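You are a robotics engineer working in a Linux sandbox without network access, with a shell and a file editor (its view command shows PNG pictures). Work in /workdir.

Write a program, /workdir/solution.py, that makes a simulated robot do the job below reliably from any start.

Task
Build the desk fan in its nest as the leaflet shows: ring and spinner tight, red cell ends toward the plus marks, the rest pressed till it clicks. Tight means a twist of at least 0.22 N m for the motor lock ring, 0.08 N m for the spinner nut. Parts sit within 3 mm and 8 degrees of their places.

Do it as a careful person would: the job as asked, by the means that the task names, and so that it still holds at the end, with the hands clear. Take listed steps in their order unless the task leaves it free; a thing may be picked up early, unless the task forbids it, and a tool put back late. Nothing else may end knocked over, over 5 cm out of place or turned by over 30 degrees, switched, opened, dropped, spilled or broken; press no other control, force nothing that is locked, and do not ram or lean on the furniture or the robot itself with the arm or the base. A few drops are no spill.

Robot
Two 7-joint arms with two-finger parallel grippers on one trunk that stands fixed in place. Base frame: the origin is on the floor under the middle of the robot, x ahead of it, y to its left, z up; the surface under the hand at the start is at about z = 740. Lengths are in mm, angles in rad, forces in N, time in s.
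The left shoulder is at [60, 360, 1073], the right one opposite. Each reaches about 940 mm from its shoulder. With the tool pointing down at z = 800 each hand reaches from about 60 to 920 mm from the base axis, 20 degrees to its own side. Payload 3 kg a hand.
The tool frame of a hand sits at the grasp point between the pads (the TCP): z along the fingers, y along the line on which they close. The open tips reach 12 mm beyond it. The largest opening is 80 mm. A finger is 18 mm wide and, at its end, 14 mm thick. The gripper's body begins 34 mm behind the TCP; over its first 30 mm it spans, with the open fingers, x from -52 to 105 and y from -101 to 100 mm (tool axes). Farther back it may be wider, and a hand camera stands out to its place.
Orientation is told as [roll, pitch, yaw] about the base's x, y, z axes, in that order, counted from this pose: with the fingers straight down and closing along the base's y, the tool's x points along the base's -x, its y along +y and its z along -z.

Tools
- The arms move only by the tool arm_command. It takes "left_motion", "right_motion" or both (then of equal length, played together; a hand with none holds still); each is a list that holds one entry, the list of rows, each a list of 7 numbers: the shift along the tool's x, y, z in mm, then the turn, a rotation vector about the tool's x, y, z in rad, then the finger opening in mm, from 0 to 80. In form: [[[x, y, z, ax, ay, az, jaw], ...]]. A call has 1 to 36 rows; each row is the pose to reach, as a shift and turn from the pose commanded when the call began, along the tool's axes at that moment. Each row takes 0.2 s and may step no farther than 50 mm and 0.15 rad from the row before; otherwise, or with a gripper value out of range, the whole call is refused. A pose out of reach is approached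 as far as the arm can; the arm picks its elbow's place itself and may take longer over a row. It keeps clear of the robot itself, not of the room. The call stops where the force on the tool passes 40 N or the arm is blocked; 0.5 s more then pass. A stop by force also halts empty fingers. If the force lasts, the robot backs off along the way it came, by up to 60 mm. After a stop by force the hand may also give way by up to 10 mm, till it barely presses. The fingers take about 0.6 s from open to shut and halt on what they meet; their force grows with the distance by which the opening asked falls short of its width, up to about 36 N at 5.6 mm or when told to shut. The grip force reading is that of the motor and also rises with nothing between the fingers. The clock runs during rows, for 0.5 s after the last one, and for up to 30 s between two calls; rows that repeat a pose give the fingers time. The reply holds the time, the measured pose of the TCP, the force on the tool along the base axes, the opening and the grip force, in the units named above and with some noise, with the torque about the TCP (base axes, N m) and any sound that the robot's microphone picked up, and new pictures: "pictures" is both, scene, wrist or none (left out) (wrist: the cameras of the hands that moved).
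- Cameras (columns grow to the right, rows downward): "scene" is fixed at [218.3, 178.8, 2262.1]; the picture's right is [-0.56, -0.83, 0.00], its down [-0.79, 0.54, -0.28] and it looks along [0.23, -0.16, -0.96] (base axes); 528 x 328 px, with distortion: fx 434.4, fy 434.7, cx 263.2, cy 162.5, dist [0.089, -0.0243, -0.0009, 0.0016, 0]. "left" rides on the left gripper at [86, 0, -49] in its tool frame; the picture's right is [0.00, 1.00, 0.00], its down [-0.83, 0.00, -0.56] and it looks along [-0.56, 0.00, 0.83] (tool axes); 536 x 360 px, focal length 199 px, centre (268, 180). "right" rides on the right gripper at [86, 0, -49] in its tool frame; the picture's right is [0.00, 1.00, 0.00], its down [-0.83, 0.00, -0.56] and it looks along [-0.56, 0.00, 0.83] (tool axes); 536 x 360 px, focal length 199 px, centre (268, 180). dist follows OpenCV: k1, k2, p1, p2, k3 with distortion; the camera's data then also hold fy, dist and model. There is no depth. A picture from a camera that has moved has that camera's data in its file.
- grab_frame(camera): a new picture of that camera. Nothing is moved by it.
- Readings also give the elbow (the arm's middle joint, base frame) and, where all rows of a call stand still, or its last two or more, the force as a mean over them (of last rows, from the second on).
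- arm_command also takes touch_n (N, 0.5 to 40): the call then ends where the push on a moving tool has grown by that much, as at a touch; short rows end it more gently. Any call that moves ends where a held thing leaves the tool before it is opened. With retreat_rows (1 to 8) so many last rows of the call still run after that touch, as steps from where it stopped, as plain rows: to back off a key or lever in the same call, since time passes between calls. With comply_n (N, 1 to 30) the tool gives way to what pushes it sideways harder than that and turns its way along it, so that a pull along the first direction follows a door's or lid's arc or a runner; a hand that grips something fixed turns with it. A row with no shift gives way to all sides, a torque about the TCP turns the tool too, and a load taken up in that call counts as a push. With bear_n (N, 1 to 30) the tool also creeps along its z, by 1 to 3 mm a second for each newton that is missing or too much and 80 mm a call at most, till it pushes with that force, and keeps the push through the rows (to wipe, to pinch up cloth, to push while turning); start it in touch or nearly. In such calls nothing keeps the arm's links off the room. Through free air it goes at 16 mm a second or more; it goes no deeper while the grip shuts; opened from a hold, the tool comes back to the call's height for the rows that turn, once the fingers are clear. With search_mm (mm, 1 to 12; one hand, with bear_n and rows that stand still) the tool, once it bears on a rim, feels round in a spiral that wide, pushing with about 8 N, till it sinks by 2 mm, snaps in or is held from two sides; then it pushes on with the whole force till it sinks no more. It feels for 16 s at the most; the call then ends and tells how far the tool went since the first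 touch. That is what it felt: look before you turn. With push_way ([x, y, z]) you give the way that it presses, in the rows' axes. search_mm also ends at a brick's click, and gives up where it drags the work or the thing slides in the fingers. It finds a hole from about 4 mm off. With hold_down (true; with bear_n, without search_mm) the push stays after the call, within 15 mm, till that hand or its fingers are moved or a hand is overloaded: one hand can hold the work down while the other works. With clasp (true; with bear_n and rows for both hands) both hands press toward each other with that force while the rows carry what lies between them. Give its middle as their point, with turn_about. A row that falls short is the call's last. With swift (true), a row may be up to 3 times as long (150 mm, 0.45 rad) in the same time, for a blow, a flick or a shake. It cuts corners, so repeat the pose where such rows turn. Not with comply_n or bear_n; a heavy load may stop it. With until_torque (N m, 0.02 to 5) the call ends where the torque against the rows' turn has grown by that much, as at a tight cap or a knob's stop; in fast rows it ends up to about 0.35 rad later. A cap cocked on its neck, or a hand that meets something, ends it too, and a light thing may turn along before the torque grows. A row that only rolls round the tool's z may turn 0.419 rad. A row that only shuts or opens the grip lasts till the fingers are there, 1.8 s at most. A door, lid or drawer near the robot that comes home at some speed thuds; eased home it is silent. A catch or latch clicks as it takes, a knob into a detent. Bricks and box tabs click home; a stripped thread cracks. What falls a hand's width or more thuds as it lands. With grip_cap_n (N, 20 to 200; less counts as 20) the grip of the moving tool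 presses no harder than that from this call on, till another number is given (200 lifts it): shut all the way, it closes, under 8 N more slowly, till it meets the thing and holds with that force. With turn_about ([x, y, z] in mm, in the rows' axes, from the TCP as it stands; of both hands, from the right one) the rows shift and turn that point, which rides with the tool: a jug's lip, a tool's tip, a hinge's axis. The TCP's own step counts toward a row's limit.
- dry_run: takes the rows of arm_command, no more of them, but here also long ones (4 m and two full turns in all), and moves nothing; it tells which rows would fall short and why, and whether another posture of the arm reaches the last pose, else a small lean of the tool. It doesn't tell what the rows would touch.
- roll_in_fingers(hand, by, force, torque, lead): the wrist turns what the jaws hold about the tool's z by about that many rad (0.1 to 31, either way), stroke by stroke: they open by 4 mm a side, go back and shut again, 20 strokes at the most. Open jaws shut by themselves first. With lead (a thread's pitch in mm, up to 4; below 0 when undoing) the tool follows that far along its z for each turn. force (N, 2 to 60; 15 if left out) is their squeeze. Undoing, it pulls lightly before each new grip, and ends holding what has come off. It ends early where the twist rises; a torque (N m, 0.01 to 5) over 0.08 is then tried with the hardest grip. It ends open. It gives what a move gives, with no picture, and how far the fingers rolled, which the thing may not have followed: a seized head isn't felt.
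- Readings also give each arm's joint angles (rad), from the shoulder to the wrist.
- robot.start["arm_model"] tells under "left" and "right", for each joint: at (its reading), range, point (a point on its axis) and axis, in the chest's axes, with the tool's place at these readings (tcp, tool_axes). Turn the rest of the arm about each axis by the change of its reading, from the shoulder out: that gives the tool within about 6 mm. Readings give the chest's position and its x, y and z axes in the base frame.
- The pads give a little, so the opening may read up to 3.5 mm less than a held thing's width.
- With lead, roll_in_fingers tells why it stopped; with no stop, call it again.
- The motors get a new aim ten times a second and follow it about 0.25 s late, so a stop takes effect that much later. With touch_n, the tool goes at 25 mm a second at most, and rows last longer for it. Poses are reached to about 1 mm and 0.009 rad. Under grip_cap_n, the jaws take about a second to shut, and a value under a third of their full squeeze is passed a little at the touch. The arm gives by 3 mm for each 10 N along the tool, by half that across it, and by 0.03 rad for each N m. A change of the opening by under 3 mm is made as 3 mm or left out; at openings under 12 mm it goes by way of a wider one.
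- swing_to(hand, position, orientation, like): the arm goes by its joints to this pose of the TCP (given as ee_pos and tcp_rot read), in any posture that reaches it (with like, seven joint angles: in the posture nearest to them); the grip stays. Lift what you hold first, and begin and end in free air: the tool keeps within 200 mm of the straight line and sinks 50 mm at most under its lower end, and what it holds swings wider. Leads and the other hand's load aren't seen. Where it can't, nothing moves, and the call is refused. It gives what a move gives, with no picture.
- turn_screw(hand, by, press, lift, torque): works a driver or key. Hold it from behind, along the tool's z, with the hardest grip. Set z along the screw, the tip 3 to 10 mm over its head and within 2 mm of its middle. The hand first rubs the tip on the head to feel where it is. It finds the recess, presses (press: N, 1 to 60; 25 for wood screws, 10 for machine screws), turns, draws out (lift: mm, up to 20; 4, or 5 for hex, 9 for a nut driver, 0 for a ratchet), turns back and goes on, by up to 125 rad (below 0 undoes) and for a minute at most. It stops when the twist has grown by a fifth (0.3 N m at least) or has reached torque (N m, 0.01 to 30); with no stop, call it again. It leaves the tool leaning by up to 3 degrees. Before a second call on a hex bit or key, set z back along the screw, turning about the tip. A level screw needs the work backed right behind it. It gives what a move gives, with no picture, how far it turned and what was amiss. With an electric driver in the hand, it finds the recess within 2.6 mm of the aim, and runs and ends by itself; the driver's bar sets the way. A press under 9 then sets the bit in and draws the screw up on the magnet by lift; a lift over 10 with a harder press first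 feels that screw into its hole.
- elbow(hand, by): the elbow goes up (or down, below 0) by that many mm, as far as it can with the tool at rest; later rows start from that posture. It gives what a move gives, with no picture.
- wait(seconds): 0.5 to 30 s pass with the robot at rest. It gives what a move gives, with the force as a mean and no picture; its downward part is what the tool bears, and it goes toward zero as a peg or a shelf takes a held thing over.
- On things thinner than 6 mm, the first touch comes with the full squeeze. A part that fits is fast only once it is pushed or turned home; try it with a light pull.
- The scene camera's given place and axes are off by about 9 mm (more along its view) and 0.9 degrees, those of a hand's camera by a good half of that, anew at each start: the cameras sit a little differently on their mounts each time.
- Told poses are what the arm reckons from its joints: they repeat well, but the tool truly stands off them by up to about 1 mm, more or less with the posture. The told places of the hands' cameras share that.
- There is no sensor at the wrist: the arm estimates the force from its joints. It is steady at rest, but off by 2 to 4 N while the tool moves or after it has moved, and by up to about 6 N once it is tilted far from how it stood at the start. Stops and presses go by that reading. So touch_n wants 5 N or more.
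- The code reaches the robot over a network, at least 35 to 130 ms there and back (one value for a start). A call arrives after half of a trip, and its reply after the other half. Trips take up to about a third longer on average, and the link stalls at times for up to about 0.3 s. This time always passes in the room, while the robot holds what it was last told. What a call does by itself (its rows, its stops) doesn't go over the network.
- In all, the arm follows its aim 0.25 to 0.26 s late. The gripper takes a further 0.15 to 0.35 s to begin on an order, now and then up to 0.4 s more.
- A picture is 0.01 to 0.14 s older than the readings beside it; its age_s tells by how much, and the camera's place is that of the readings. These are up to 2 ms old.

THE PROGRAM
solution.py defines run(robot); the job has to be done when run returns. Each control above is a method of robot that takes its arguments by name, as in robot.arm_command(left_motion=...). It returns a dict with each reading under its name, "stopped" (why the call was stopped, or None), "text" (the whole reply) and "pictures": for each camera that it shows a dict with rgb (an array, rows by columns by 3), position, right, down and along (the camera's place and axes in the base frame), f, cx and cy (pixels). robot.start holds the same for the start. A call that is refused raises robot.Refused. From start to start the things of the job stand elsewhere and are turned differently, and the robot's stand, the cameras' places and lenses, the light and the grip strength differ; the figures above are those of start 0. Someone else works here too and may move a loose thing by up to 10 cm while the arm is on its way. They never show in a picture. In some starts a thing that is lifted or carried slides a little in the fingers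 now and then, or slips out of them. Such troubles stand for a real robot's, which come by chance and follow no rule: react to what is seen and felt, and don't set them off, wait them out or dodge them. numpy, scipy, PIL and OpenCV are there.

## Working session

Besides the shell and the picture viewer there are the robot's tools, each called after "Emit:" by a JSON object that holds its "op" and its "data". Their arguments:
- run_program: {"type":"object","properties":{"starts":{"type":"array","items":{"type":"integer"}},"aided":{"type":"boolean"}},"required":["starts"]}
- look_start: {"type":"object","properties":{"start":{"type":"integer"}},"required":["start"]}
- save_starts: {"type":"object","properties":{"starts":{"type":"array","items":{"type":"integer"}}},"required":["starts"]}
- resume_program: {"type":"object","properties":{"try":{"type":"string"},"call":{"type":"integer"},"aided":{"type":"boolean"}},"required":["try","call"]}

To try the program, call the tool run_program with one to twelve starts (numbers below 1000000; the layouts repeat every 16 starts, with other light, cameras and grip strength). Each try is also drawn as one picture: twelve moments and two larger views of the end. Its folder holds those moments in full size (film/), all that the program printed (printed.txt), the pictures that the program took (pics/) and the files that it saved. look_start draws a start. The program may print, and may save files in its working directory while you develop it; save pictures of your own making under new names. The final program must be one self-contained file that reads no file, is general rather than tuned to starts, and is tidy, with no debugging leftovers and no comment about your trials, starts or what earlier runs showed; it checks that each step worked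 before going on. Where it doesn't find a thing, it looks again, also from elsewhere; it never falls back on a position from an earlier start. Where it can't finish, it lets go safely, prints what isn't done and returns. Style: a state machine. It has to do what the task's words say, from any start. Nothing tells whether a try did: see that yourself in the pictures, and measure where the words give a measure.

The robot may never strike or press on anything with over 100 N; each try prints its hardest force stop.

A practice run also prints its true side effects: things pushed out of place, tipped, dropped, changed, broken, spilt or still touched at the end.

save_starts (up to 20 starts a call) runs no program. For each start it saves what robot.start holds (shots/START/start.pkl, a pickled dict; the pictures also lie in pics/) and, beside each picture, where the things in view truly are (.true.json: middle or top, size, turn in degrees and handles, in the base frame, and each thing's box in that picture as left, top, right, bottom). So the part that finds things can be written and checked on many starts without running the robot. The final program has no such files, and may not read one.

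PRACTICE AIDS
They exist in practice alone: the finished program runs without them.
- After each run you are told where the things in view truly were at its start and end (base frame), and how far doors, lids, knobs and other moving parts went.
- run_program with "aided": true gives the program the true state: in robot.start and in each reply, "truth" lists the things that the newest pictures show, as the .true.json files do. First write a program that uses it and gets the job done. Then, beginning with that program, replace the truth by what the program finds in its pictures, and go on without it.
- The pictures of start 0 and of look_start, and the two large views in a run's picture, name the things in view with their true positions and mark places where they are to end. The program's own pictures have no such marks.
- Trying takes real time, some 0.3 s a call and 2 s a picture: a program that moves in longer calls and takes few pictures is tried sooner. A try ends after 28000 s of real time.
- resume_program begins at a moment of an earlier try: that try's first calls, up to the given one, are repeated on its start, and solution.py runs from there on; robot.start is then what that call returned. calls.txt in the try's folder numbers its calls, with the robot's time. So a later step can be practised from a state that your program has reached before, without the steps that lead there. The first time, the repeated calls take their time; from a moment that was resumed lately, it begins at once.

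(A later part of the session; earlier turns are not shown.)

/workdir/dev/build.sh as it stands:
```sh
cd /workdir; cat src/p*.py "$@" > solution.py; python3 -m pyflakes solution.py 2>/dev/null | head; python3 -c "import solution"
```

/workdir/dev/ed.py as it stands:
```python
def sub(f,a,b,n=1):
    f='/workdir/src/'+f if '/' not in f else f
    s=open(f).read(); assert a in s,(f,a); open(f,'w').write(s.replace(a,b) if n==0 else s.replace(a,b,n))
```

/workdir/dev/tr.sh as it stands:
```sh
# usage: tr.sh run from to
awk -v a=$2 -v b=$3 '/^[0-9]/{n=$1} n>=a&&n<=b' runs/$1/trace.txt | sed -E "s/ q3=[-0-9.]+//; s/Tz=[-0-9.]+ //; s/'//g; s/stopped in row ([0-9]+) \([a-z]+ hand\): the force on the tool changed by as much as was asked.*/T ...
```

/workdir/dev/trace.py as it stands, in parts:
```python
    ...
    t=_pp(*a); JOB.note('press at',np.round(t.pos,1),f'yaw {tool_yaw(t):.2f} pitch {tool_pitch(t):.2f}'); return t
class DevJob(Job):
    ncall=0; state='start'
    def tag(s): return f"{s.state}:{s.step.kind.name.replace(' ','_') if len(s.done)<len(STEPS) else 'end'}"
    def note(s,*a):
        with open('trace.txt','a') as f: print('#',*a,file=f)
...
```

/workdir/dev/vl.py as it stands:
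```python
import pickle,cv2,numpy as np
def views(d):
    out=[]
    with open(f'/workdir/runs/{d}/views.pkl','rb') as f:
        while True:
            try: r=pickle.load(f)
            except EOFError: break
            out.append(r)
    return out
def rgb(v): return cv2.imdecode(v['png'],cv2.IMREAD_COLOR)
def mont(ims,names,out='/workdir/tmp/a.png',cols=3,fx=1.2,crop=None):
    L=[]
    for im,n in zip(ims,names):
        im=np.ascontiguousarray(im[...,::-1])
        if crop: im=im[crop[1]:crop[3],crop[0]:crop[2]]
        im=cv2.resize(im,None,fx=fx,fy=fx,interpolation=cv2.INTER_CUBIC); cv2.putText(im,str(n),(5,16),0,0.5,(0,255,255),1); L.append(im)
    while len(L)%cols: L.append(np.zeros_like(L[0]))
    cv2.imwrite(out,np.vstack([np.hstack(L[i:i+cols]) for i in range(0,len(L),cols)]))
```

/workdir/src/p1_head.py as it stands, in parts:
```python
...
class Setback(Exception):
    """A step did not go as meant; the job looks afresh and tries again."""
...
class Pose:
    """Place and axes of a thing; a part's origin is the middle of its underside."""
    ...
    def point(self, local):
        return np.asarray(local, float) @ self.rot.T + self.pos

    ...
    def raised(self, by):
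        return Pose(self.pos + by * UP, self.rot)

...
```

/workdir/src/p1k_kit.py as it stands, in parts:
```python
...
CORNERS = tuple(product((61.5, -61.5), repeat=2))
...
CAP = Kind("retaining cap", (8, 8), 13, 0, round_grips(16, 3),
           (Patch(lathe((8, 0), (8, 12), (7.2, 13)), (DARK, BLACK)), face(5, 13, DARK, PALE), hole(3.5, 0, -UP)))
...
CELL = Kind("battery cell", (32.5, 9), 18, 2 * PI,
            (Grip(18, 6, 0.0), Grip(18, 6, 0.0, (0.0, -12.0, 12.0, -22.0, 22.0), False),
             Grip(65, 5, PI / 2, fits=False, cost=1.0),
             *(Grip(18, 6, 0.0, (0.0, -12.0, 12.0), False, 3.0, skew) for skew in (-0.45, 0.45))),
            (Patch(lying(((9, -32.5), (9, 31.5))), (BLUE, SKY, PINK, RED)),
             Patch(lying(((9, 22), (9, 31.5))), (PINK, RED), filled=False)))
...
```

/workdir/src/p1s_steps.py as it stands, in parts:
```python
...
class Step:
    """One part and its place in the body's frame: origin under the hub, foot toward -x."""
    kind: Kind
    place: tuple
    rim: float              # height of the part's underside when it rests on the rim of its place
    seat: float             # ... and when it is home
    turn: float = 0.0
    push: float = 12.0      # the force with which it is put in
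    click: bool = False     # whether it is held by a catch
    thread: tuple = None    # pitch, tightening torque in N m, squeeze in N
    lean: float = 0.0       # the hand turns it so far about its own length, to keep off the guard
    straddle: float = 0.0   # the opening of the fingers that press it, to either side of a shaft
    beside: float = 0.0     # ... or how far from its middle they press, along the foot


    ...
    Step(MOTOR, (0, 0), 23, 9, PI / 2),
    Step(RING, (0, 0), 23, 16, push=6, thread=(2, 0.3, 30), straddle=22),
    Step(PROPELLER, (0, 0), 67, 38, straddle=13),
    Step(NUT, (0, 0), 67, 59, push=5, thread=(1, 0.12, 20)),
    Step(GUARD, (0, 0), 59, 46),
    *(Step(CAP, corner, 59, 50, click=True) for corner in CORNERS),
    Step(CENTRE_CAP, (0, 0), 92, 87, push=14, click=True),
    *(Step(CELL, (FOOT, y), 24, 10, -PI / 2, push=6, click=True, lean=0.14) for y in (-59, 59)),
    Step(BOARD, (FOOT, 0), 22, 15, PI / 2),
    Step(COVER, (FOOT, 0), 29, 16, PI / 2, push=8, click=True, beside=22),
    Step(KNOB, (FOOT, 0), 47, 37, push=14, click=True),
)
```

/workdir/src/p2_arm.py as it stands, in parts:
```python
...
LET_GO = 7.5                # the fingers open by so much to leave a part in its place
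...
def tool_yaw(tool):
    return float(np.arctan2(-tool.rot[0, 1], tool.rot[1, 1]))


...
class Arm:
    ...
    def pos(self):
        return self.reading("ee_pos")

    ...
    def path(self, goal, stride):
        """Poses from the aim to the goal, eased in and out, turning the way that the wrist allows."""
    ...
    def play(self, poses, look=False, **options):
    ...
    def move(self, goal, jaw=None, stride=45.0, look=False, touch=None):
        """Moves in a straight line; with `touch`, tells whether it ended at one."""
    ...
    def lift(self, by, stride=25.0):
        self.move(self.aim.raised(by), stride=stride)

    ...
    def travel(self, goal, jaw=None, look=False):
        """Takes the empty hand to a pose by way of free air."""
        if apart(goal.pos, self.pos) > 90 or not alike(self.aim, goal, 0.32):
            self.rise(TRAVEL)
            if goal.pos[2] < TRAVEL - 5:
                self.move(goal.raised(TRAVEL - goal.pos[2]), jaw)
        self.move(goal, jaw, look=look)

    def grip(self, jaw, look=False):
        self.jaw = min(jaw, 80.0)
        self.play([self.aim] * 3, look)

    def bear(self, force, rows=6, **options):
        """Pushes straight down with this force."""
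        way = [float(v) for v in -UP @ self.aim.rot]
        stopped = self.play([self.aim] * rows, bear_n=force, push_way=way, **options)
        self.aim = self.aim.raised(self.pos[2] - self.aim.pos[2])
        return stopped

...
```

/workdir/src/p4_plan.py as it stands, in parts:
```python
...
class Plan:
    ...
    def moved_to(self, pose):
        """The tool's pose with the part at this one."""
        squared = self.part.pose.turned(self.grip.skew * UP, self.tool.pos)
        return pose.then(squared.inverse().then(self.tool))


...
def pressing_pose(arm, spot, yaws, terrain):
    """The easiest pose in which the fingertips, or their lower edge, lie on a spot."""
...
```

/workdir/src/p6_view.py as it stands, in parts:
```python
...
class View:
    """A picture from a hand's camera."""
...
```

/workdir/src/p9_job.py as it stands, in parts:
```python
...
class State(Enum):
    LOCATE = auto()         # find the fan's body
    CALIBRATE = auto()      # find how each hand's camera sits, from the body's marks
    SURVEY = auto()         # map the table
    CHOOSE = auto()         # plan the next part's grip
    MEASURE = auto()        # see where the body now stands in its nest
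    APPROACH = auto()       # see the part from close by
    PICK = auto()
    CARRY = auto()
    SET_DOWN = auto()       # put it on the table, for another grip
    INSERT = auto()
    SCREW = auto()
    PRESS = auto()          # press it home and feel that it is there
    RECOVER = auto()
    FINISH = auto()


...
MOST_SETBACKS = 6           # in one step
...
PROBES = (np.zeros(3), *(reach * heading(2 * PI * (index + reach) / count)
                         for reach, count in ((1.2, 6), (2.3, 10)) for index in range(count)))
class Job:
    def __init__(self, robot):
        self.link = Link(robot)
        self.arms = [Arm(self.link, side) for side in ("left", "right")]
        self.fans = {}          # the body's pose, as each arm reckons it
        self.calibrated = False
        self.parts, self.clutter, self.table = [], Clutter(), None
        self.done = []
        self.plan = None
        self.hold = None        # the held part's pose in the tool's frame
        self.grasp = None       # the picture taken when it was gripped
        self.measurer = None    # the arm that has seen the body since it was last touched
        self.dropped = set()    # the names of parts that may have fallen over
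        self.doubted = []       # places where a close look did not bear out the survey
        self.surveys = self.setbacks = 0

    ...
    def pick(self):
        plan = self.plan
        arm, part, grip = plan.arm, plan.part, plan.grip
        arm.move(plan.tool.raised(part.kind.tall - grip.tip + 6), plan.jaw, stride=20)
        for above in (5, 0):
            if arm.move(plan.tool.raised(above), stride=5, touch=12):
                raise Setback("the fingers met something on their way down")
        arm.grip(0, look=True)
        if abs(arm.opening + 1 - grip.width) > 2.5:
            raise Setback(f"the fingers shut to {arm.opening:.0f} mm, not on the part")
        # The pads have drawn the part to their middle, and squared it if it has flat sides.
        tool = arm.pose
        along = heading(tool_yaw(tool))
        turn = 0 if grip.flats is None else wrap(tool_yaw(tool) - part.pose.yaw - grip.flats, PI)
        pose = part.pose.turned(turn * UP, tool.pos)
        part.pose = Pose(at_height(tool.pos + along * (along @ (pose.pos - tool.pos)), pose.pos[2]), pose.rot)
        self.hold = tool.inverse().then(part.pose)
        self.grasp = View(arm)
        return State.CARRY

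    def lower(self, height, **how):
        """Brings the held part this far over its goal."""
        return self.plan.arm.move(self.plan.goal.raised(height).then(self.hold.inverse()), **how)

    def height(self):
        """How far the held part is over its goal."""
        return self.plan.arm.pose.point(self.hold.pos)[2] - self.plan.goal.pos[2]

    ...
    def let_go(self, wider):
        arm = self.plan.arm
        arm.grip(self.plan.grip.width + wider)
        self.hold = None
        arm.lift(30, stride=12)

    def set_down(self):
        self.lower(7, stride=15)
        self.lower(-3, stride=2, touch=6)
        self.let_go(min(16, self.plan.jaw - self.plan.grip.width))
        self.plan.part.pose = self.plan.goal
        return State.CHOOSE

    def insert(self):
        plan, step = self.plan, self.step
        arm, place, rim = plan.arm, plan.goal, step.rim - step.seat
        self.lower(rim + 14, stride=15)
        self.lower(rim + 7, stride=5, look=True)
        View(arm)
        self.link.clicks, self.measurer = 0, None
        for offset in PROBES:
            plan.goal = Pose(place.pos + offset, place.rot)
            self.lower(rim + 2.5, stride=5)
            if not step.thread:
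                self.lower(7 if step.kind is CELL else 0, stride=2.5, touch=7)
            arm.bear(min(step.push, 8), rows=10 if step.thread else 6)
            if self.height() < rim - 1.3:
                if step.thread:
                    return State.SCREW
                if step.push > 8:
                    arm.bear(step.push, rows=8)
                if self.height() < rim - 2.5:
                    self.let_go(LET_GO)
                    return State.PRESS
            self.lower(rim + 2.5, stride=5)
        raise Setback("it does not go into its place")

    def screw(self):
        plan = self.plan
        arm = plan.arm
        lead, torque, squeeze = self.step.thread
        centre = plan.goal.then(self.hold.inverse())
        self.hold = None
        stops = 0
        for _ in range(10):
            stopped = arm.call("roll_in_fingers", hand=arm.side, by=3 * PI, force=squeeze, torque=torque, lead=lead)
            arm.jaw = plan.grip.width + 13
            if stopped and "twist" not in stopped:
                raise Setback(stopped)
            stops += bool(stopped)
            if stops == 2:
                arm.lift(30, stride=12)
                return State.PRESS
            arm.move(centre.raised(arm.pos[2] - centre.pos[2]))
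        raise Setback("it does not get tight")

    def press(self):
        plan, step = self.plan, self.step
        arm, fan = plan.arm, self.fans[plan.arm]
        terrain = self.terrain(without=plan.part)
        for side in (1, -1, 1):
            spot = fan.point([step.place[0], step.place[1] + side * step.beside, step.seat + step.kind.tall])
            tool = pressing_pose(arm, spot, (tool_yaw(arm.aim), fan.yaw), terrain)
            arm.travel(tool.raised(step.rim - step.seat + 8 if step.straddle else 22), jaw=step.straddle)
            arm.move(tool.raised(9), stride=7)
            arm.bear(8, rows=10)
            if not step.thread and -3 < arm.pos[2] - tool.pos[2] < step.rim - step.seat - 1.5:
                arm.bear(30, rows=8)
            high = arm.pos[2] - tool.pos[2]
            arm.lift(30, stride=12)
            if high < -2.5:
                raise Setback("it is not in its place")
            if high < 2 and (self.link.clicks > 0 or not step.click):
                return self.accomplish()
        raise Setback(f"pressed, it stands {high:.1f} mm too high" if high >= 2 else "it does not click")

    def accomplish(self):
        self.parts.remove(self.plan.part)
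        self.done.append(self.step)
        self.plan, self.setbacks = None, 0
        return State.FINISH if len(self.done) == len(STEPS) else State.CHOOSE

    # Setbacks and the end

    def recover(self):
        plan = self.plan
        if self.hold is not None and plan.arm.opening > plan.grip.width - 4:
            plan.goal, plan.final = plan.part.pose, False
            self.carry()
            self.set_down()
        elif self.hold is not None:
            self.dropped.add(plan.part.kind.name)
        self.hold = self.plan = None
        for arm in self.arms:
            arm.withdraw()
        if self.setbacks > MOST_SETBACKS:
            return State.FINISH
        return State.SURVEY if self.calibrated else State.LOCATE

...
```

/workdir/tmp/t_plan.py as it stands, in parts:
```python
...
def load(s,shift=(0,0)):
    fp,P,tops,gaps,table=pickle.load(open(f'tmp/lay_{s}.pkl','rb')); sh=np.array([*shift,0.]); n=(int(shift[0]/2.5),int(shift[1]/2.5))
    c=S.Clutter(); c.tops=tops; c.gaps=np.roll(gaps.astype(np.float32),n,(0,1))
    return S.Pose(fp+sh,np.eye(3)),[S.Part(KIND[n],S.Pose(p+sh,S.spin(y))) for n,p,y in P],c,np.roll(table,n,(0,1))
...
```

```bash
cd /workdir && sh dev/tr.sh 011_start8 168 197 200; python3 - <<'E'
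import json
print([t for t in json.load(open('/workdir/shots/0/'+[f for f in __import__('os').listdir('/workdir/shots/0') if 'scene' in f and 'true' in f][0])) if 'body' in str(t)][:1]) if 0 else None
E
ls shots/0 shots/0/pics; grep -h -A12 'body' shots/0/pics/*scene*true.json | tr -d ' \n' | cut -c1-400
```

```text
168 pick:retaining_cap l t=571.4 n=3 {pictures: wrist} p=[553.9, 279.7, 755.3] r=[0.002, 0.004, -1.831] F=[2.5, 1.0, 1.0] w=15.0 
169 carry:retaining_cap l t=573.4 n=7  p=[554.0, 279.7, 840.4] r=[0.002, 0.004, -1.831] F=[-0.4, -0.4, -0.6] w=15.0 H=34.6 
170 carry:retaining_cap l t=575.4 n=7  p=[696.7, 191.0, 839.7] r=[0.003, 0.0, -2.353] F=[1.5, -0.3, 0.6] w=15.0 H=33.9 
171 insert:retaining_cap l t=576.2 n=1  p=[695.9, 190.8, 828.7] r=[-0.007, -0.005, -2.36] F=[-0.1, 1.3, 0.6] w=15.0 H=22.9 
172 insert:retaining_cap l t=577.4 n=3 {pictures: wrist} p=[696.7, 191.9, 821.3] r=[0.003, 0.0, -2.351] F=[0.8, 1.9, 0.1] w=15.0 H=15.5 
173 insert:retaining_cap l t=578.2 n=1  p=[695.8, 191.4, 816.4] r=[0.003, 0.0, -2.351] F=[1.8, 1.8, 0.9] w=15.0 H=10.6 
174 insert:retaining_cap l t=580.2 n=7 {touch_n: 7} p=[697.0, 191.8, 806.6] r=[-0.005, 0.002, -2.36] F=[3.3, -0.4, 1.7] w=15.0 H=0.8 
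175 insert:retaining_cap l t=582.0 n=6 {bear_n: 8} p=[697.6, 191.6, 806.2] r=[-0.003, 0.003, -2.36] F=[2.4, 0.2, 7.9] w=15.0 H=0.4 
176 insert:retaining_cap l t=584.2 n=8 {bear_n: 12} p=[697.6, 192.0, 804.9] r=[-0.007, 0.002, -2.36] F=[0.7, 1.6, 12.9] w=15.0 H=-0.9 heard: snap
177 insert:retaining_cap l t=586.6 n=3  p=[697.3, 192.0, 805.4] r=[-0.008, 0.002, -2.36] F=[2.1, -0.3, 0.5] w=25.9 H=-0.4 
178 insert:retaining_cap l t=588.2 n=5  p=[697.3, 191.7, 829.5] r=[0.0, 0.0, -2.36] F=[2.0, 0.4, -0.1] w=25.9 
179 check:retaining_cap l t=589.9 n=3 {pictures: wrist} p=[674.6, 170.3, 864.3] r=[0.003, 0.002, -2.358] F=[0.9, -0.1, 0.5] w=80.0 
# plan left final [518. 427. 755.] 16 32 yaw -2.62 pitch 0.0 -> [696.  68. 790.] yaw 3.14 cost 0.5 cpu 0.3
180 approach:retaining_cap l t=591.1 n=1  p=[674.9, 170.3, 890.5] r=[0.005, 0.002, -2.359] F=[1.4, 0.3, -0.1] w=80.0 
181 approach:retaining_cap l t=593.5 n=9  p=[465.3, 396.4, 891.1] r=[-0.003, -0.002, -2.613] F=[2.3, -2.0, 0.5] w=80.0 
182 approach:retaining_cap l t=595.3 n=6 {pictures: wrist} p=[466.2, 397.4, 794.8] r=[-0.005, -0.002, -2.621] F=[0.8, -0.2, 1.2] w=80.0 
183 approach:retaining_cap l t=596.5 n=3 {pictures: wrist} p=[518.0, 427.0, 785.6] r=[0.005, 0.0, -2.621] F=[1.0, -1.0, -0.3] w=80.0 
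184 pick:retaining_cap l t=597.8 n=1  p=[517.7, 427.4, 770.7] r=[-0.004, 0.002, -2.616] F=[0.8, 1.0, 1.1] w=32.2 
185 pick:retaining_cap l t=599.4 n=5 {touch_n: 12} p=[517.7, 426.6, 759.5] r=[0.005, 0.0, -2.618] F=[1.1, 0.3, 0.5] w=32.2 
186 pick:retaining_cap l t=600.2 n=1 {touch_n: 12} p=[518.7, 427.2, 754.6] r=[-0.003, 0.0, -2.618] F=[-0.9, 0.5, 0.0] w=32.2 
187 pick:retaining_cap l t=601.8 n=3 {pictures: wrist} p=[518.6, 426.9, 755.6] r=[-0.003, 0.0, -2.618] F=[-0.7, -0.2, 0.4] w=14.7 
188 carry:retaining_cap l t=604.0 n=8  p=[518.0, 427.1, 864.4] r=[-0.003, 0.0, -2.618] F=[0.6, -1.3, 0.8] w=14.7 H=58.3 
189 carry:retaining_cap l t=607.4 n=14  p=[697.3, 69.0, 866.1] r=[0.0, 0.004, -3.138] F=[0.7, -0.8, -0.7] w=14.7 H=60.0 
190 insert:retaining_cap l t=609.0 n=5  p=[697.6, 67.7, 829.2] r=[0.0, 0.002, 3.136] F=[0.7, 0.7, 1.6] w=14.5 H=23.1 
191 insert:retaining_cap l t=610.2 n=3 {pictures: wrist} p=[696.5, 68.9, 821.1] r=[0.0, 0.002, -3.138] F=[1.2, -0.3, 1.8] w=14.5 H=15.0 
192 insert:retaining_cap l t=611.0 n=1  p=[697.1, 68.2, 818.7] r=[0.005, -0.005, 3.136] F=[3.4, -0.3, 3.7] w=14.5 H=12.6 
193 insert:retaining_cap l t=612.4 n=8 {touch_n: 7} p=[697.3, 67.8, 818.2] r=[0.005, -0.007, 3.136] F=[2.4, -0.6, 1.6] w=14.5 H=12.1 TOUCH4
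194 insert:retaining_cap l t=614.2 n=6 {bear_n: 8} p=[698.0, 67.5, 817.4] r=[-0.002, 0.0, -3.142] F=[4.4, -0.7, 8.3] w=14.5 H=11.3 
195 insert:retaining_cap l t=631.0 n=6 {bear_n: 8, search_mm: 4} p=[707.4, 64.3, 811.4] r=[-0.003, -0.009, -3.121] F=[-0.4, 0.9, 6.6] w=14.5 H=5.3 the left tool went since the first touch: [9.6, -3.5,
196 insert:retaining_cap l t=633.1 n=8 {bear_n: 12} p=[708.4, 63.3, 810.6] r=[-0.002, -0.005, -3.122] F=[1.6, -1.5, 10.8] w=14.5 H=4.5 
197 finish:retaining_cap l t=635.6 n=3  p=[708.0, 63.6, 812.0] r=[-0.002, -0.005, -3.121] F=[-2.0, -0.8, -0.8] w=22.6 H=5.9 
shots/0:
pics
start.pkl

shots/0/pics:
000_left.json
000_left.png
000_left.true.json
000_right.json
000_right.png
000_right.true.json
000_scene.json
000_scene.png
000_scene.true.json
{"time_s":0.0,"things":[{"name":"fanmotor","centre":[481.0,-200.0,769.0],"size":[28.0,34.0,58.0],"yaw":-37.0,"tilt":0,"foot_top_z":[740.0,798.0],"box":[304,171,314,180]},{"name":"fanpropeller","centre":[781.0,-308.0,750.0],"size":[118.0,122.0,21.0],"yaw":-28.0,"tilt":0,"foot_top_z":[740.0,761.0],"box":[270,85,302,113]},{"name":"frontguard","centre":[743.0,258.0,763.0],"size":[148.0,148.0,46.0],"ya
```

```bash
cd /workdir && python3 - <<'E'
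import json,sys
for t in json.load(open('/workdir/shots/0/pics/000_scene.true.json'))['things']: print(t['name'],t['size'],t['foot_top_z'])
sys.path.insert(0,'dev')
from vl import views
for d in('012_start0','011_start8'):
  vs=views(d)
  for i in (50,51,-1):
    print(d,i,vs[i]['tag'],[(t['name'][-8:],t['centre'],t['foot_top_z'],t['tilt']) for t in vs[i]['truth'] if t['centre'][2]>760])
E
grep -h 'insert:retaining.*bear_n.: 8}' runs/014_start*/trace.txt | sed -E 's/.*H=//' | tr '\n' ' ' | cut -c1-900
```

```text
fan motor [28.0, 34.0, 58.0] [740.0, 798.0]
fan propeller [118.0, 122.0, 21.0] [740.0, 761.0]
front guard [148.0, 148.0, 46.0] [740.0, 786.0]
speed board [42.0, 32.0, 32.0] [740.0, 772.0]
motor lock ring [53.0, 53.0, 20.0] [740.0, 760.0]
spinner nut [26.0, 26.0, 14.0] [740.0, 754.0]
centre cap [30.0, 30.0, 10.0] [740.0, 749.0]
retaining cap [16.0, 16.0, 13.0] [740.0, 753.0]
retaining cap [16.0, 16.0, 13.0] [740.0, 753.0]
retaining cap [16.0, 16.0, 13.0] [740.0, 753.0]
retaining cap [16.0, 16.0, 13.0] [740.0, 753.0]
battery cell [65.0, 18.0, 18.0] [740.0, 758.0]
battery cell [65.0, 18.0, 18.0] [740.0, 758.0]
foot cover [200.0, 48.0, 20.0] [740.0, 760.0]
speed knob [24.0, 24.0, 15.0] [740.0, 755.0]
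desk fan body [200.0, 222.0, 53.0] [746.0, 799.0]
012_start0 50 pick:retaining_cap [('an motor', [686.0, 29.0, 778.0], [749.0, 807.0], 0), ('ropeller', [688.0, 30.0, 788.0], [778.0, 799.0], 0), ('nt guard', [685.0, 29.0, 809.0], [786.0, 832.0], 0), ('ock ring', [686.0, 29.0, 766.0], [756.0, 776.0], 0), ('nner nut', [686.0, 29.0, 806.0], [799.0, 813.0], 0), ('fan body', [649.0, 29.0, 773.0], [746.0, 799.0], 0), (' leaflet', [998.0, 58.0, 873.0], [740.0, 1005.0], 0)]
012_start0 51 insert:retaining_cap [('an motor', [686.0, 29.0, 778.0], [749.0, 807.0], 0), ('ropeller', [688.0, 30.0, 788.0], [778.0, 799.0], 0), ('nt guard', [685.0, 29.0, 809.0], [786.0, 832.0], 0), ('ock ring', [686.0, 29.0, 766.0], [756.0, 776.0], 0), ('nner nut', [686.0, 29.0, 806.0], [799.0, 813.0], 0), ('ning cap', [746.0, 91.0, 814.0], [807.0, 820.0], 0), ('fan body', [649.0, 29.0, 773.0], [746.0, 799.0], 0), (' leaflet', [998.0, 58.0, 873.0], [740.0, 1005.0], 0)]
012_start0 -1 check:speed_knob [('an motor', [685.0, 29.0, 778.0], [749.0, 807.0], 0), ('ropeller', [688.0, 30.0, 788.0], [778.0, 799.0], 0), ('nt guard', [685.0, 29.0, 809.0], [786.0, 832.0], 0), ('ed board', [561.0, 30.0, 771.0], [755.0, 787.0], 0), ('ock ring', [685.0, 29.0, 766.0], [756.0, 776.0], 0), ('nner nut', [685.0, 29.0, 806.0], [799.0, 813.0], 0), ('ntre cap', [685.0, 29.0, 832.0], [827.0, 837.0], 0), ('ning cap', [623.0, 91.0, 797.0], [790.0, 803.0], 0), ('ning cap', [746.0, 91.0, 797.0], [790.0, 803.0], 0), ('ning cap', [746.0, -32.0, 797.0], [790.0, 803.0], 0), ('ning cap', [623.0, -32.0, 797.0], [790.0, 803.0], 0), ('ot cover', [561.0, 29.0, 766.0], [756.0, 776.0], 0), ('eed knob', [561.0, 30.0, 784.0], [777.0, 792.0], 0), ('fan body', [648.0, 29.0, 773.0], [746.0, 799.0], 0)]
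011_start8 50 pick:retaining_cap [('an motor', [636.0, 130.0, 778.0], [749.0, 807.0], 0), ('ropeller', [639.0, 130.0, 788.0], [778.0, 799.0], 0), ('nt guard', [635.0, 130.0, 809.0], [786.0, 832.0], 0), ('ock ring', [636.0, 130.0, 766.0], [756.0, 776.0], 0), ('nner nut', [636.0, 130.0, 806.0], [799.0, 813.0], 0), ('fan body', [599.0, 130.0, 773.0], [746.0, 799.0], 0)]
011_start8 51 insert:retaining_cap [('an motor', [636.0, 130.0, 778.0], [749.0, 807.0], 0), ('ropeller', [639.0, 130.0, 788.0], [778.0, 799.0], 0), ('nt guard', [635.0, 130.0, 809.0], [786.0, 832.0], 0), ('ock ring', [636.0, 130.0, 766.0], [756.0, 776.0], 0), ('nner nut', [636.0, 130.0, 806.0], [799.0, 813.0], 0), ('ning cap', [697.0, 192.0, 813.0], [806.0, 820.0], 3), ('fan body', [599.0, 130.0, 773.0], [746.0, 799.0], 0)]
011_start8 -1 insert:retaining_cap [('an motor', [636.0, 130.0, 778.0], [749.0, 807.0], 0), ('ropeller', [639.0, 130.0, 788.0], [778.0, 799.0], 0), ('nt guard', [635.0, 130.0, 809.0], [786.0, 832.0], 0), ('ock ring', [636.0, 130.0, 766.0], [756.0, 776.0], 0), ('nner nut', [636.0, 130.0, 806.0], [799.0, 813.0], 0), ('ning cap', [697.0, 192.0, 797.0], [790.0, 803.0], 0), ('ning cap', [696.0, 69.0, 812.0], [806.0, 819.0], 0), ('fan body', [599.0, 130.0, 773.0], [746.0, 799.0], 0)]
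0.1  12.2  11.9  12.0  12.0  11.8  11.8  11.6  11.0  11.8  11.5  11.6  11.6  11.7  11.0  10.5  10.6  10.4  12.4  11.4  11.9  12.0  12.1  11.7  11.9  11.7  11.8  11.9  11.6  11.6  11.6  11.6  11.3  10.9  11.0  11.8  11.8  11.4  11.7  11.5  11.2  11.1  10.8  11.4  11.4  11.4  11.1  11.3  10.8  11.3  11.1  11.1  12.5  12.2  11.6  12.1  12.2  12.2  12.2  11.5  12.0  11.8  11.9  12.0  11.9  11.9  11.3  11.7  10.6  11.8  11.4  11.4  11.8  11.5  11.7  11.8  11.7  11.2  11.5  11.6  11.7  11.3  11.2  10.9  11.0  11.1  12.1  11.9  11.8  11.9  12.1  11.8  12.0  10.7  11.6  11.5  11.7  11.1  11.7  11.9  11.3  10.6  11.0  0.6  11.2  10.3  10.7  10.2  10.3  10.7  10.7  10.3  10.5  10.4  11.4  10.5  10.4  9.5  9.8  9.7  9.8  11.6  10.1  11.2  10.9  10.7  10.5  11.0  10.3  11.4  11.1  11.2  11.4  10.6  10.6  10.4  9.9  10.5  11.0  11.1  10.4  10.8  11.1  10.7  10.2  9.8  10.2  10.8  10.7  10.8  11.1  10
```

```bash
cd /workdir && grep -oh 'heard:.*' runs/*/trace.txt runs/*/printed.txt | cut -c1-60 | sed -E 's/ \|.*//' | sort | uniq -c | sort -rn | head; python3 - <<'E'
import sys; sys.path.insert(0,'/workdir/dev')
from vl import views
import glob
for d in ('012_start0','013_start4','013_start9'):
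    print({repr(v.get('heard')) for v in views(d)})
E
grep -h -B1 -A3 'heard: pop' runs/*/trace.txt | sed -E "s/ q3=[-0-9.]+//; s/Tz=[-0-9.]+ //; s/'//g" | cut -c1-200 | head -30
```

```text
     46 heard: snap
     26 heard: thud
      1 heard: pop
{'None'}
{'None'}
{'None'}
291 insert:centre_cap r t=797.5 n=8 {bear_n: 14} p=[735.3, -19.9, 840.3] r=[-0.002, -0.003, 1.309] F=[-4.2, -1.5, 14.2] w=28.8 H=-1.8 heard: snap
292 insert:centre_cap r t=799.4 n=3  p=[735.1, -19.7, 840.3] r=[-0.002, -0.003, 1.309] F=[-1.0, 0.1, 1.4] w=41.8 H=-1.8 heard: pop
293 insert:centre_cap r t=801.0 n=5  p=[734.6, -20.3, 862.6] r=[-0.002, -0.003, 1.309] F=[-1.2, 1.5, -0.4] w=41.8 
294 check:centre_cap r t=802.5 n=2 {pictures: wrist} p=[742.6, 9.0, 872.3] r=[0.004, 0.004, 1.309] F=[-0.5, -0.4, 0.8] w=79.7 
#   check centre cap d=[-1.   0.   1.7] tilt=0 yaw=98.0 t=802.5
```

```bash
cd /workdir && cat > tmp/e1.py <<'E'
import sys; sys.path.insert(0,'dev')
from ed import sub
s=open('src/p9_job.py').read()
a=s.index('    def insert(self):'); b=s.index('    def screw(self):')
s=s[:a]+'''    def insert(self):
        """Lowers the part into its place; where it rests on the rim, it is lifted and tried a little aside."""
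        plan, step = self.plan, self.step
        arm, place, rim = plan.arm, plan.goal, step.rim - step.seat
        self.link.clicks, self.measurer = 0, None
        self.lower(rim + 16, stride=15)
        for offset in PROBES:
            plan.goal = Pose(place.pos + offset, place.rot)
            if self.lower(rim + 3, stride=4, touch=9):
                raise Setback("it meets something above its place")
            if not step.thread:
                self.lower(7 if step.kind is CELL else 0, stride=2.5, touch=7)
            arm.bear(min(step.push, 8), rows=10 if step.thread else 6)
            if self.height() > rim + 1.5:
                raise Setback("it meets something above its place")
            if self.height() < rim - 1.3 and step.thread:
                return State.SCREW
            if self.height() < rim - 1.3 and step.push > 8:
                arm.bear(step.push, rows=8)
            if self.height() < rim - 2.5 or self.link.clicks > 0:
                home = self.height() < 1.5
                self.let_go(LET_GO)
                return self.accomplish() if home and self.link.clicks > 0 else State.PRESS
            self.lower(rim + 3, stride=5)
        raise Setback("it does not go into its place")

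'''+s[b:]
a=s.index('    def press(self):'); b=s.index('    def accomplish(self):')
s=s[:a]+'''    def press(self):
        """The fingertips feel for the part's top, and press harder while it is too high or has not clicked."""
        plan, step = self.plan, self.step
        arm, fan = plan.arm, self.fans[plan.arm]
        terrain = self.terrain(without=plan.part)
        for side in (1, -1, 1):
            spot = fan.point([step.place[0], step.place[1] + side * step.beside, step.seat + step.kind.tall])
            tool = pressing_pose(arm, spot, (tool_yaw(arm.aim), fan.yaw), terrain)
            arm.travel(tool.raised(step.rim - step.seat + 8 if step.straddle else 22), jaw=step.straddle)
            arm.move(tool.raised(9), stride=7, touch=9)
            for force, rows in ((8, 10), (step.press, 8)):
                arm.bear(force, rows)
                high = arm.pos[2] - tool.pos[2]
                home = abs(high) < 2.2 and (self.link.clicks > 0 or not step.click)
                if home or not -2.2 < high < step.rim - step.seat - 1.5:
                    break
            arm.lift(30, stride=12)
            if home:
                return self.accomplish()
            if high <= -2.2:
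                raise Setback("it is not in its place")
        if high >= 2.2:
            return State.TAKE_OUT
        print(f"{step.kind.name}: pressed home, but no click was heard")
        return self.accomplish()

'''+s[b:]
open('src/p9_job.py','w').write(s)
sub('p9_job.py','''        arm.grip(0, look=True)''','''        arm.grip(0)''')
sub('p9_job.py','''        self.grasp = View(arm)
''','')
sub('p9_job.py','''        self.grasp = None       # the picture taken when it was gripped
''','')
sub('p9_job.py','''        self.lower(7, stride=15)
        self.lower(-3, stride=2, touch=6)''','''        self.lower(14, stride=15)
        self.lower(-3, stride=2.5, touch=6)''')
sub('p1s_steps.py','''    click: bool''','''    press: float = 20.0     # ... and the most with which it is pressed home
    click: bool''')
sub('p1s_steps.py','''push=6, thread''','''push=6, press=8, thread''')
sub('p1s_steps.py','''push=5, thread''','''push=5, press=8, thread''')
sub('p1s_steps.py','''Step(CAP, corner, 59, 50, click=True) for corner in CORNERS),''','''Step(CAP, corner, 59, 50, push=11.5, press=13, click=True) for corner in CORNERS),    # more would tip the body''')
sub('p1s_steps.py','''push=6, click=True, lean''','''push=6, press=22, click=True, lean''')
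sub('p1s_steps.py','''push=8, click=True, beside''','''push=8, press=30, click=True, beside''')
sub('p1s_steps.py','''47, 37, push=14, click''','''47, 37, push=14, press=25, click''')
E
python3 tmp/e1.py; grep -n 'def grip' -A4 src/p2_arm.py
```

```text
163:    def grip(self, jaw, look=False):
164-        self.jaw = min(jaw, 80.0)
165-        self.play([self.aim] * 3, look)
166-
167-    def bear(self, force, rows=6, **options):
```

```bash
cd /workdir && cat > tmp/e2.py <<'E'
import sys; sys.path.insert(0,'dev')
from ed import sub
sub('p9_job.py','''    RECOVER = auto()''','''    TAKE_OUT = auto()       # bring a part that has stuck back to the table
    RECOVER = auto()''')
sub('p9_job.py','''        if high >= 2.2:
            return State.TAKE_OUT
''','''        if high >= 2.2:
            plan.goal = plan.goal.raised(high)
            return State.TAKE_OUT
''')
sub('p9_job.py','''    def recover(self):''','''    def take_out(self):
        plan, step = self.plan, self.step
        arm, part = plan.arm, plan.part
        print(f"{step.kind.name}: it has stuck, and is taken out again")
        self.setbacks += 1
        if self.setbacks > MOST_SETBACKS:
            return State.FINISH
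        plan.tool, plan.goal, part.pose = plan.moved_to(plan.goal), part.pose, plan.goal
        plan.jaw, plan.final = plan.grip.width + LET_GO, False
        arm.travel(plan.tool.raised(40), plan.jaw)
        return State.PICK

    def recover(self):''')
sub('p2_arm.py','''    def grip(self, jaw, look=False):
        self.jaw = min(jaw, 80.0)
        self.play([self.aim] * 3, look)''','''    def grip(self, jaw):
        self.jaw = min(jaw, 80.0)
        self.play([self.aim] * 3)''')
sub('p2_arm.py','''    def bear(self, force, rows=6, **options):''','''    def bear(self, force, rows):''')
sub('p2_arm.py','''        stopped = self.play([self.aim] * rows, bear_n=force, push_way=way, **options)
        self.aim = self.aim.raised(self.pos[2] - self.aim.pos[2])
        return stopped''','''        self.play([self.aim] * rows, bear_n=force, push_way=way)
        self.aim = self.aim.raised(self.pos[2] - self.aim.pos[2])''')
sub('/workdir/dev/trace.py','''class DevJob(Job):''','''MOST_SETBACKS=2
class DevJob(Job):''')
E
python3 tmp/e2.py; sh dev/build.sh dev/trace.py
```

```text
(no output)
```

Emit:
{"op": "run_program", "data": {"starts": [7,14,5,11], "aided": true}}

```text
start 7: the program ran to its end; ended at 1088 s after 461 calls; force stops 0; side effects: none; picture: runs/015_start7/film.png
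truly, at the start (base frame, mm): fan motor middle [462.0, 121.0, 769.0], turned 121.0 degrees; fan propeller middle [702.0, -30.0, 750.0], turned -75.0 degrees; front guard middle [785.0, 408.0, 763.0], turned -68.0 degrees; speed board middle [748.0, -153.0, 756.0], turned -75.0 degrees; motor lock ring middle [867.0, -184.0, 750.0], turned -15.0 degrees; spinner nut middle [730.0, -227.0, 747.0], turned -99.0 degrees; centre cap middle [592.0, 432.0, 745.0], turned 73.0 degrees; retaining cap middle [498.0, 375.0, 746.0], turned 96.0 degrees; retaining cap middle [483.0, 204.0, 746.0], turned -133.0 degrees; retaining cap middle [512.0, 519.0, 746.0], turned -153.0 degrees; retaining cap middle [485.0, 475.0, 746.0], turned 79.0 degrees; battery cell middle [829.0, 61.0, 749.0], turned 32.0 degrees; battery cell middle [504.0, -67.0, 749.0], turned 54.0 degrees; foot cover middle [596.0, 593.0, 750.0], turned -71.0 degrees; speed knob middle [734.0, 559.0, 748.0], turned -134.0 degrees; desk fan cell holder middle [615.0, -165.0, 745.0], turned -90.0 degrees
truly, at the end (base frame, mm): fan propeller middle [687.0, 177.0, 788.0], turned -60.0 degrees; front guard middle [685.0, 179.0, 809.0], turned -90.0 degrees; motor lock ring middle [685.0, 179.0, 766.0], turned 13.0 degrees; centre cap middle [685.0, 179.0, 832.0], turned 42.0 degrees; retaining cap middle [746.0, 118.0, 797.0], turned 81.0 degrees; retaining cap middle [747.0, 241.0, 797.0], turned -118.0 degrees; retaining cap middle [623.0, 118.0, 797.0], turned 162.0 degrees; retaining cap middle [624.0, 241.0, 797.0], turned 49.0 degrees; foot cover middle [561.0, 180.0, 766.0], turned -90.0 degrees; speed knob middle [562.0, 180.0, 784.0], turned -164.0 degrees
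The fan is built.
clock 1088.0 calls 461

start 14: the program ran to its end; ended at 1050 s after 445 calls; force stops 0; side effects: none; picture: runs/015_start14/film.png
truly, at the start (base frame, mm): fan motor middle [724.0, -381.0, 769.0], turned 32.0 degrees; fan propeller middle [847.0, -213.0, 750.0], turned 84.0 degrees; front guard middle [731.0, 274.0, 763.0], turned -179.0 degrees; speed board middle [521.0, -292.0, 756.0], turned -118.0 degrees; motor lock ring middle [453.0, -64.0, 750.0], turned 118.0 degrees; spinner nut middle [595.0, -123.0, 747.0], turned 159.0 degrees; centre cap middle [553.0, 203.0, 745.0], turned 62.0 degrees; retaining cap middle [836.0, 5.0, 746.0], turned -174.0 degrees; retaining cap middle [547.0, 263.0, 746.0], turned 37.0 degrees; retaining cap middle [490.0, 2.0, 746.0], turned -17.0 degrees; retaining cap middle [459.0, 111.0, 746.0], turned 40.0 degrees; battery cell middle [511.0, -149.0, 749.0], turned -44.0 degrees; battery cell middle [801.0, -341.0, 749.0], turned -62.0 degrees; foot cover middle [596.0, 451.0, 750.0], turned -40.0 degrees; speed knob middle [492.0, 234.0, 748.0], turned -118.0 degrees; desk fan cell holder middle [615.0, -315.0, 745.0], turned -90.0 degrees
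truly, at the end (base frame, mm): fan propeller middle [683.0, 32.0, 788.0], turned 128.0 degrees; front guard middle [685.0, 29.0, 809.0], turned 180.0 degrees; motor lock ring middle [685.0, 29.0, 766.0], turned 114.0 degrees; spinner nut middle [685.0, 30.0, 806.0], turned 175.0 degrees; centre cap middle [685.0, 29.0, 832.0], turned 46.0 degrees; retaining cap middle [747.0, 91.0, 797.0], turned -161.0 degrees; retaining cap middle [623.0, -32.0, 797.0], turned 7.0 degrees; retaining cap middle [746.0, -32.0, 797.0], turned -32.0 degrees; retaining cap middle [624.0, 91.0, 797.0], turned 37.0 degrees; battery cell middle [561.0, 89.0, 759.0], turned -91.0 degrees; foot cover middle [562.0, 28.0, 779.0], turned -91.0 degrees; speed knob middle [492.0, 234.0, 748.0], turned -118.0 degrees; desk fan cell holder middle [615.0, -315.0, 745.0], turned -90.0 degrees
foot cover: it has stuck, and is taken out again
foot cover: the fingers shut to 0 mm, not on the part
foot cover: it is nowhere to be seen
Not done: foot cover, speed knob
clock 1050.1 calls 445

start 5: the program ran to its end; ended at 1075 s after 458 calls; force stops 0; side effects: none; picture: runs/015_start5/film.png
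truly, at the start (base frame, mm): fan motor middle [515.0, 29.0, 769.0], turned -4.0 degrees; fan propeller middle [801.0, -154.0, 750.0], turned 125.0 degrees; front guard middle [836.0, 306.0, 763.0], turned -85.0 degrees; speed board middle [820.0, -291.0, 756.0], turned 60.0 degrees; motor lock ring middle [673.0, -139.0, 750.0], turned -178.0 degrees; spinner nut middle [544.0, -278.0, 747.0], turned 86.0 degrees; centre cap middle [683.0, 542.0, 745.0], turned 8.0 degrees; retaining cap middle [639.0, 229.0, 746.0], turned -26.0 degrees; retaining cap middle [604.0, 390.0, 746.0], turned 151.0 degrees; retaining cap middle [542.0, 370.0, 746.0], turned 46.0 degrees; retaining cap middle [507.0, 235.0, 746.0], turned 8.0 degrees; battery cell middle [545.0, -201.0, 749.0], turned -72.0 degrees; battery cell middle [745.0, -396.0, 749.0], turned 112.0 degrees; foot cover middle [687.0, 446.0, 750.0], turned 3.0 degrees; speed knob middle [681.0, 327.0, 748.0], turned -133.0 degrees; desk fan cell holder middle [665.0, -265.0, 745.0], turned -90.0 degrees
truly, at the end (base frame, mm): fan propeller middle [733.0, 81.0, 788.0], turned 140.0 degrees; front guard middle [736.0, 79.0, 809.0], turned -90.0 degrees; retaining cap middle [674.0, 18.0, 797.0], turned 18.0 degrees; retaining cap middle [797.0, 18.0, 797.0], turned -38.0 degrees; foot cover middle [612.0, 79.0, 766.0], turned -90.0 degrees; speed knob middle [612.0, 79.0, 784.0], turned -162.0 degrees
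The fan is built.
clock 1075.1 calls 458

start 11: the program ran to its end; ended at 1032 s after 436 calls; force stops 1, the hardest at 40 N; side effects: none; picture: runs/015_start11/film.png
truly, at the start (base frame, mm): fan motor middle [693.0, -275.0, 769.0], turned -31.0 degrees; fan propeller middle [862.0, -260.0, 750.0], turned 117.0 degrees; front guard middle [663.0, 295.0, 763.0], turned -84.0 degrees; speed board middle [705.0, -140.0, 756.0], turned -93.0 degrees; motor lock ring middle [541.0, -203.0, 750.0], turned 149.0 degrees; spinner nut middle [463.0, -85.0, 747.0], turned 142.0 degrees; centre cap middle [683.0, 488.0, 745.0], turned -108.0 degrees; retaining cap middle [445.0, -31.0, 746.0], turned 16.0 degrees; retaining cap middle [517.0, 193.0, 746.0], turned -125.0 degrees; retaining cap middle [467.0, 225.0, 746.0], turned 17.0 degrees; retaining cap middle [817.0, 80.0, 746.0], turned -135.0 degrees; battery cell middle [619.0, -206.0, 749.0], turned 105.0 degrees; battery cell middle [509.0, -301.0, 749.0], turned 56.0 degrees; foot cover middle [531.0, 366.0, 750.0], turned -90.0 degrees; speed knob middle [450.0, 86.0, 748.0], turned -135.0 degrees; desk fan cell holder middle [615.0, -315.0, 745.0], turned -90.0 degrees
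truly, at the end (base frame, mm): fan propeller middle [683.0, 32.0, 788.0], turned 121.0 degrees; front guard middle [686.0, 30.0, 809.0], turned -90.0 degrees; speed board middle [562.0, 29.0, 771.0], turned -90.0 degrees; motor lock ring middle [686.0, 30.0, 766.0], turned 124.0 degrees; centre cap middle [686.0, 30.0, 832.0], turned -153.0 degrees; retaining cap middle [747.0, -32.0, 797.0], turned 1.0 degrees; retaining cap middle [624.0, 91.0, 797.0], turned -126.0 degrees; retaining cap middle [624.0, -32.0, 797.0], turned 4.0 degrees; retaining cap middle [747.0, 91.0, 797.0], turned -105.0 degrees; foot cover middle [562.0, 30.0, 766.0], turned -90.0 degrees; speed knob middle [562.0, 29.0, 784.0], turned -135.0 degrees; desk fan cell holder middle [615.0, -315.0, 745.0], turned -90.0 degrees
The fan is built.
clock 1031.8 calls 436
```

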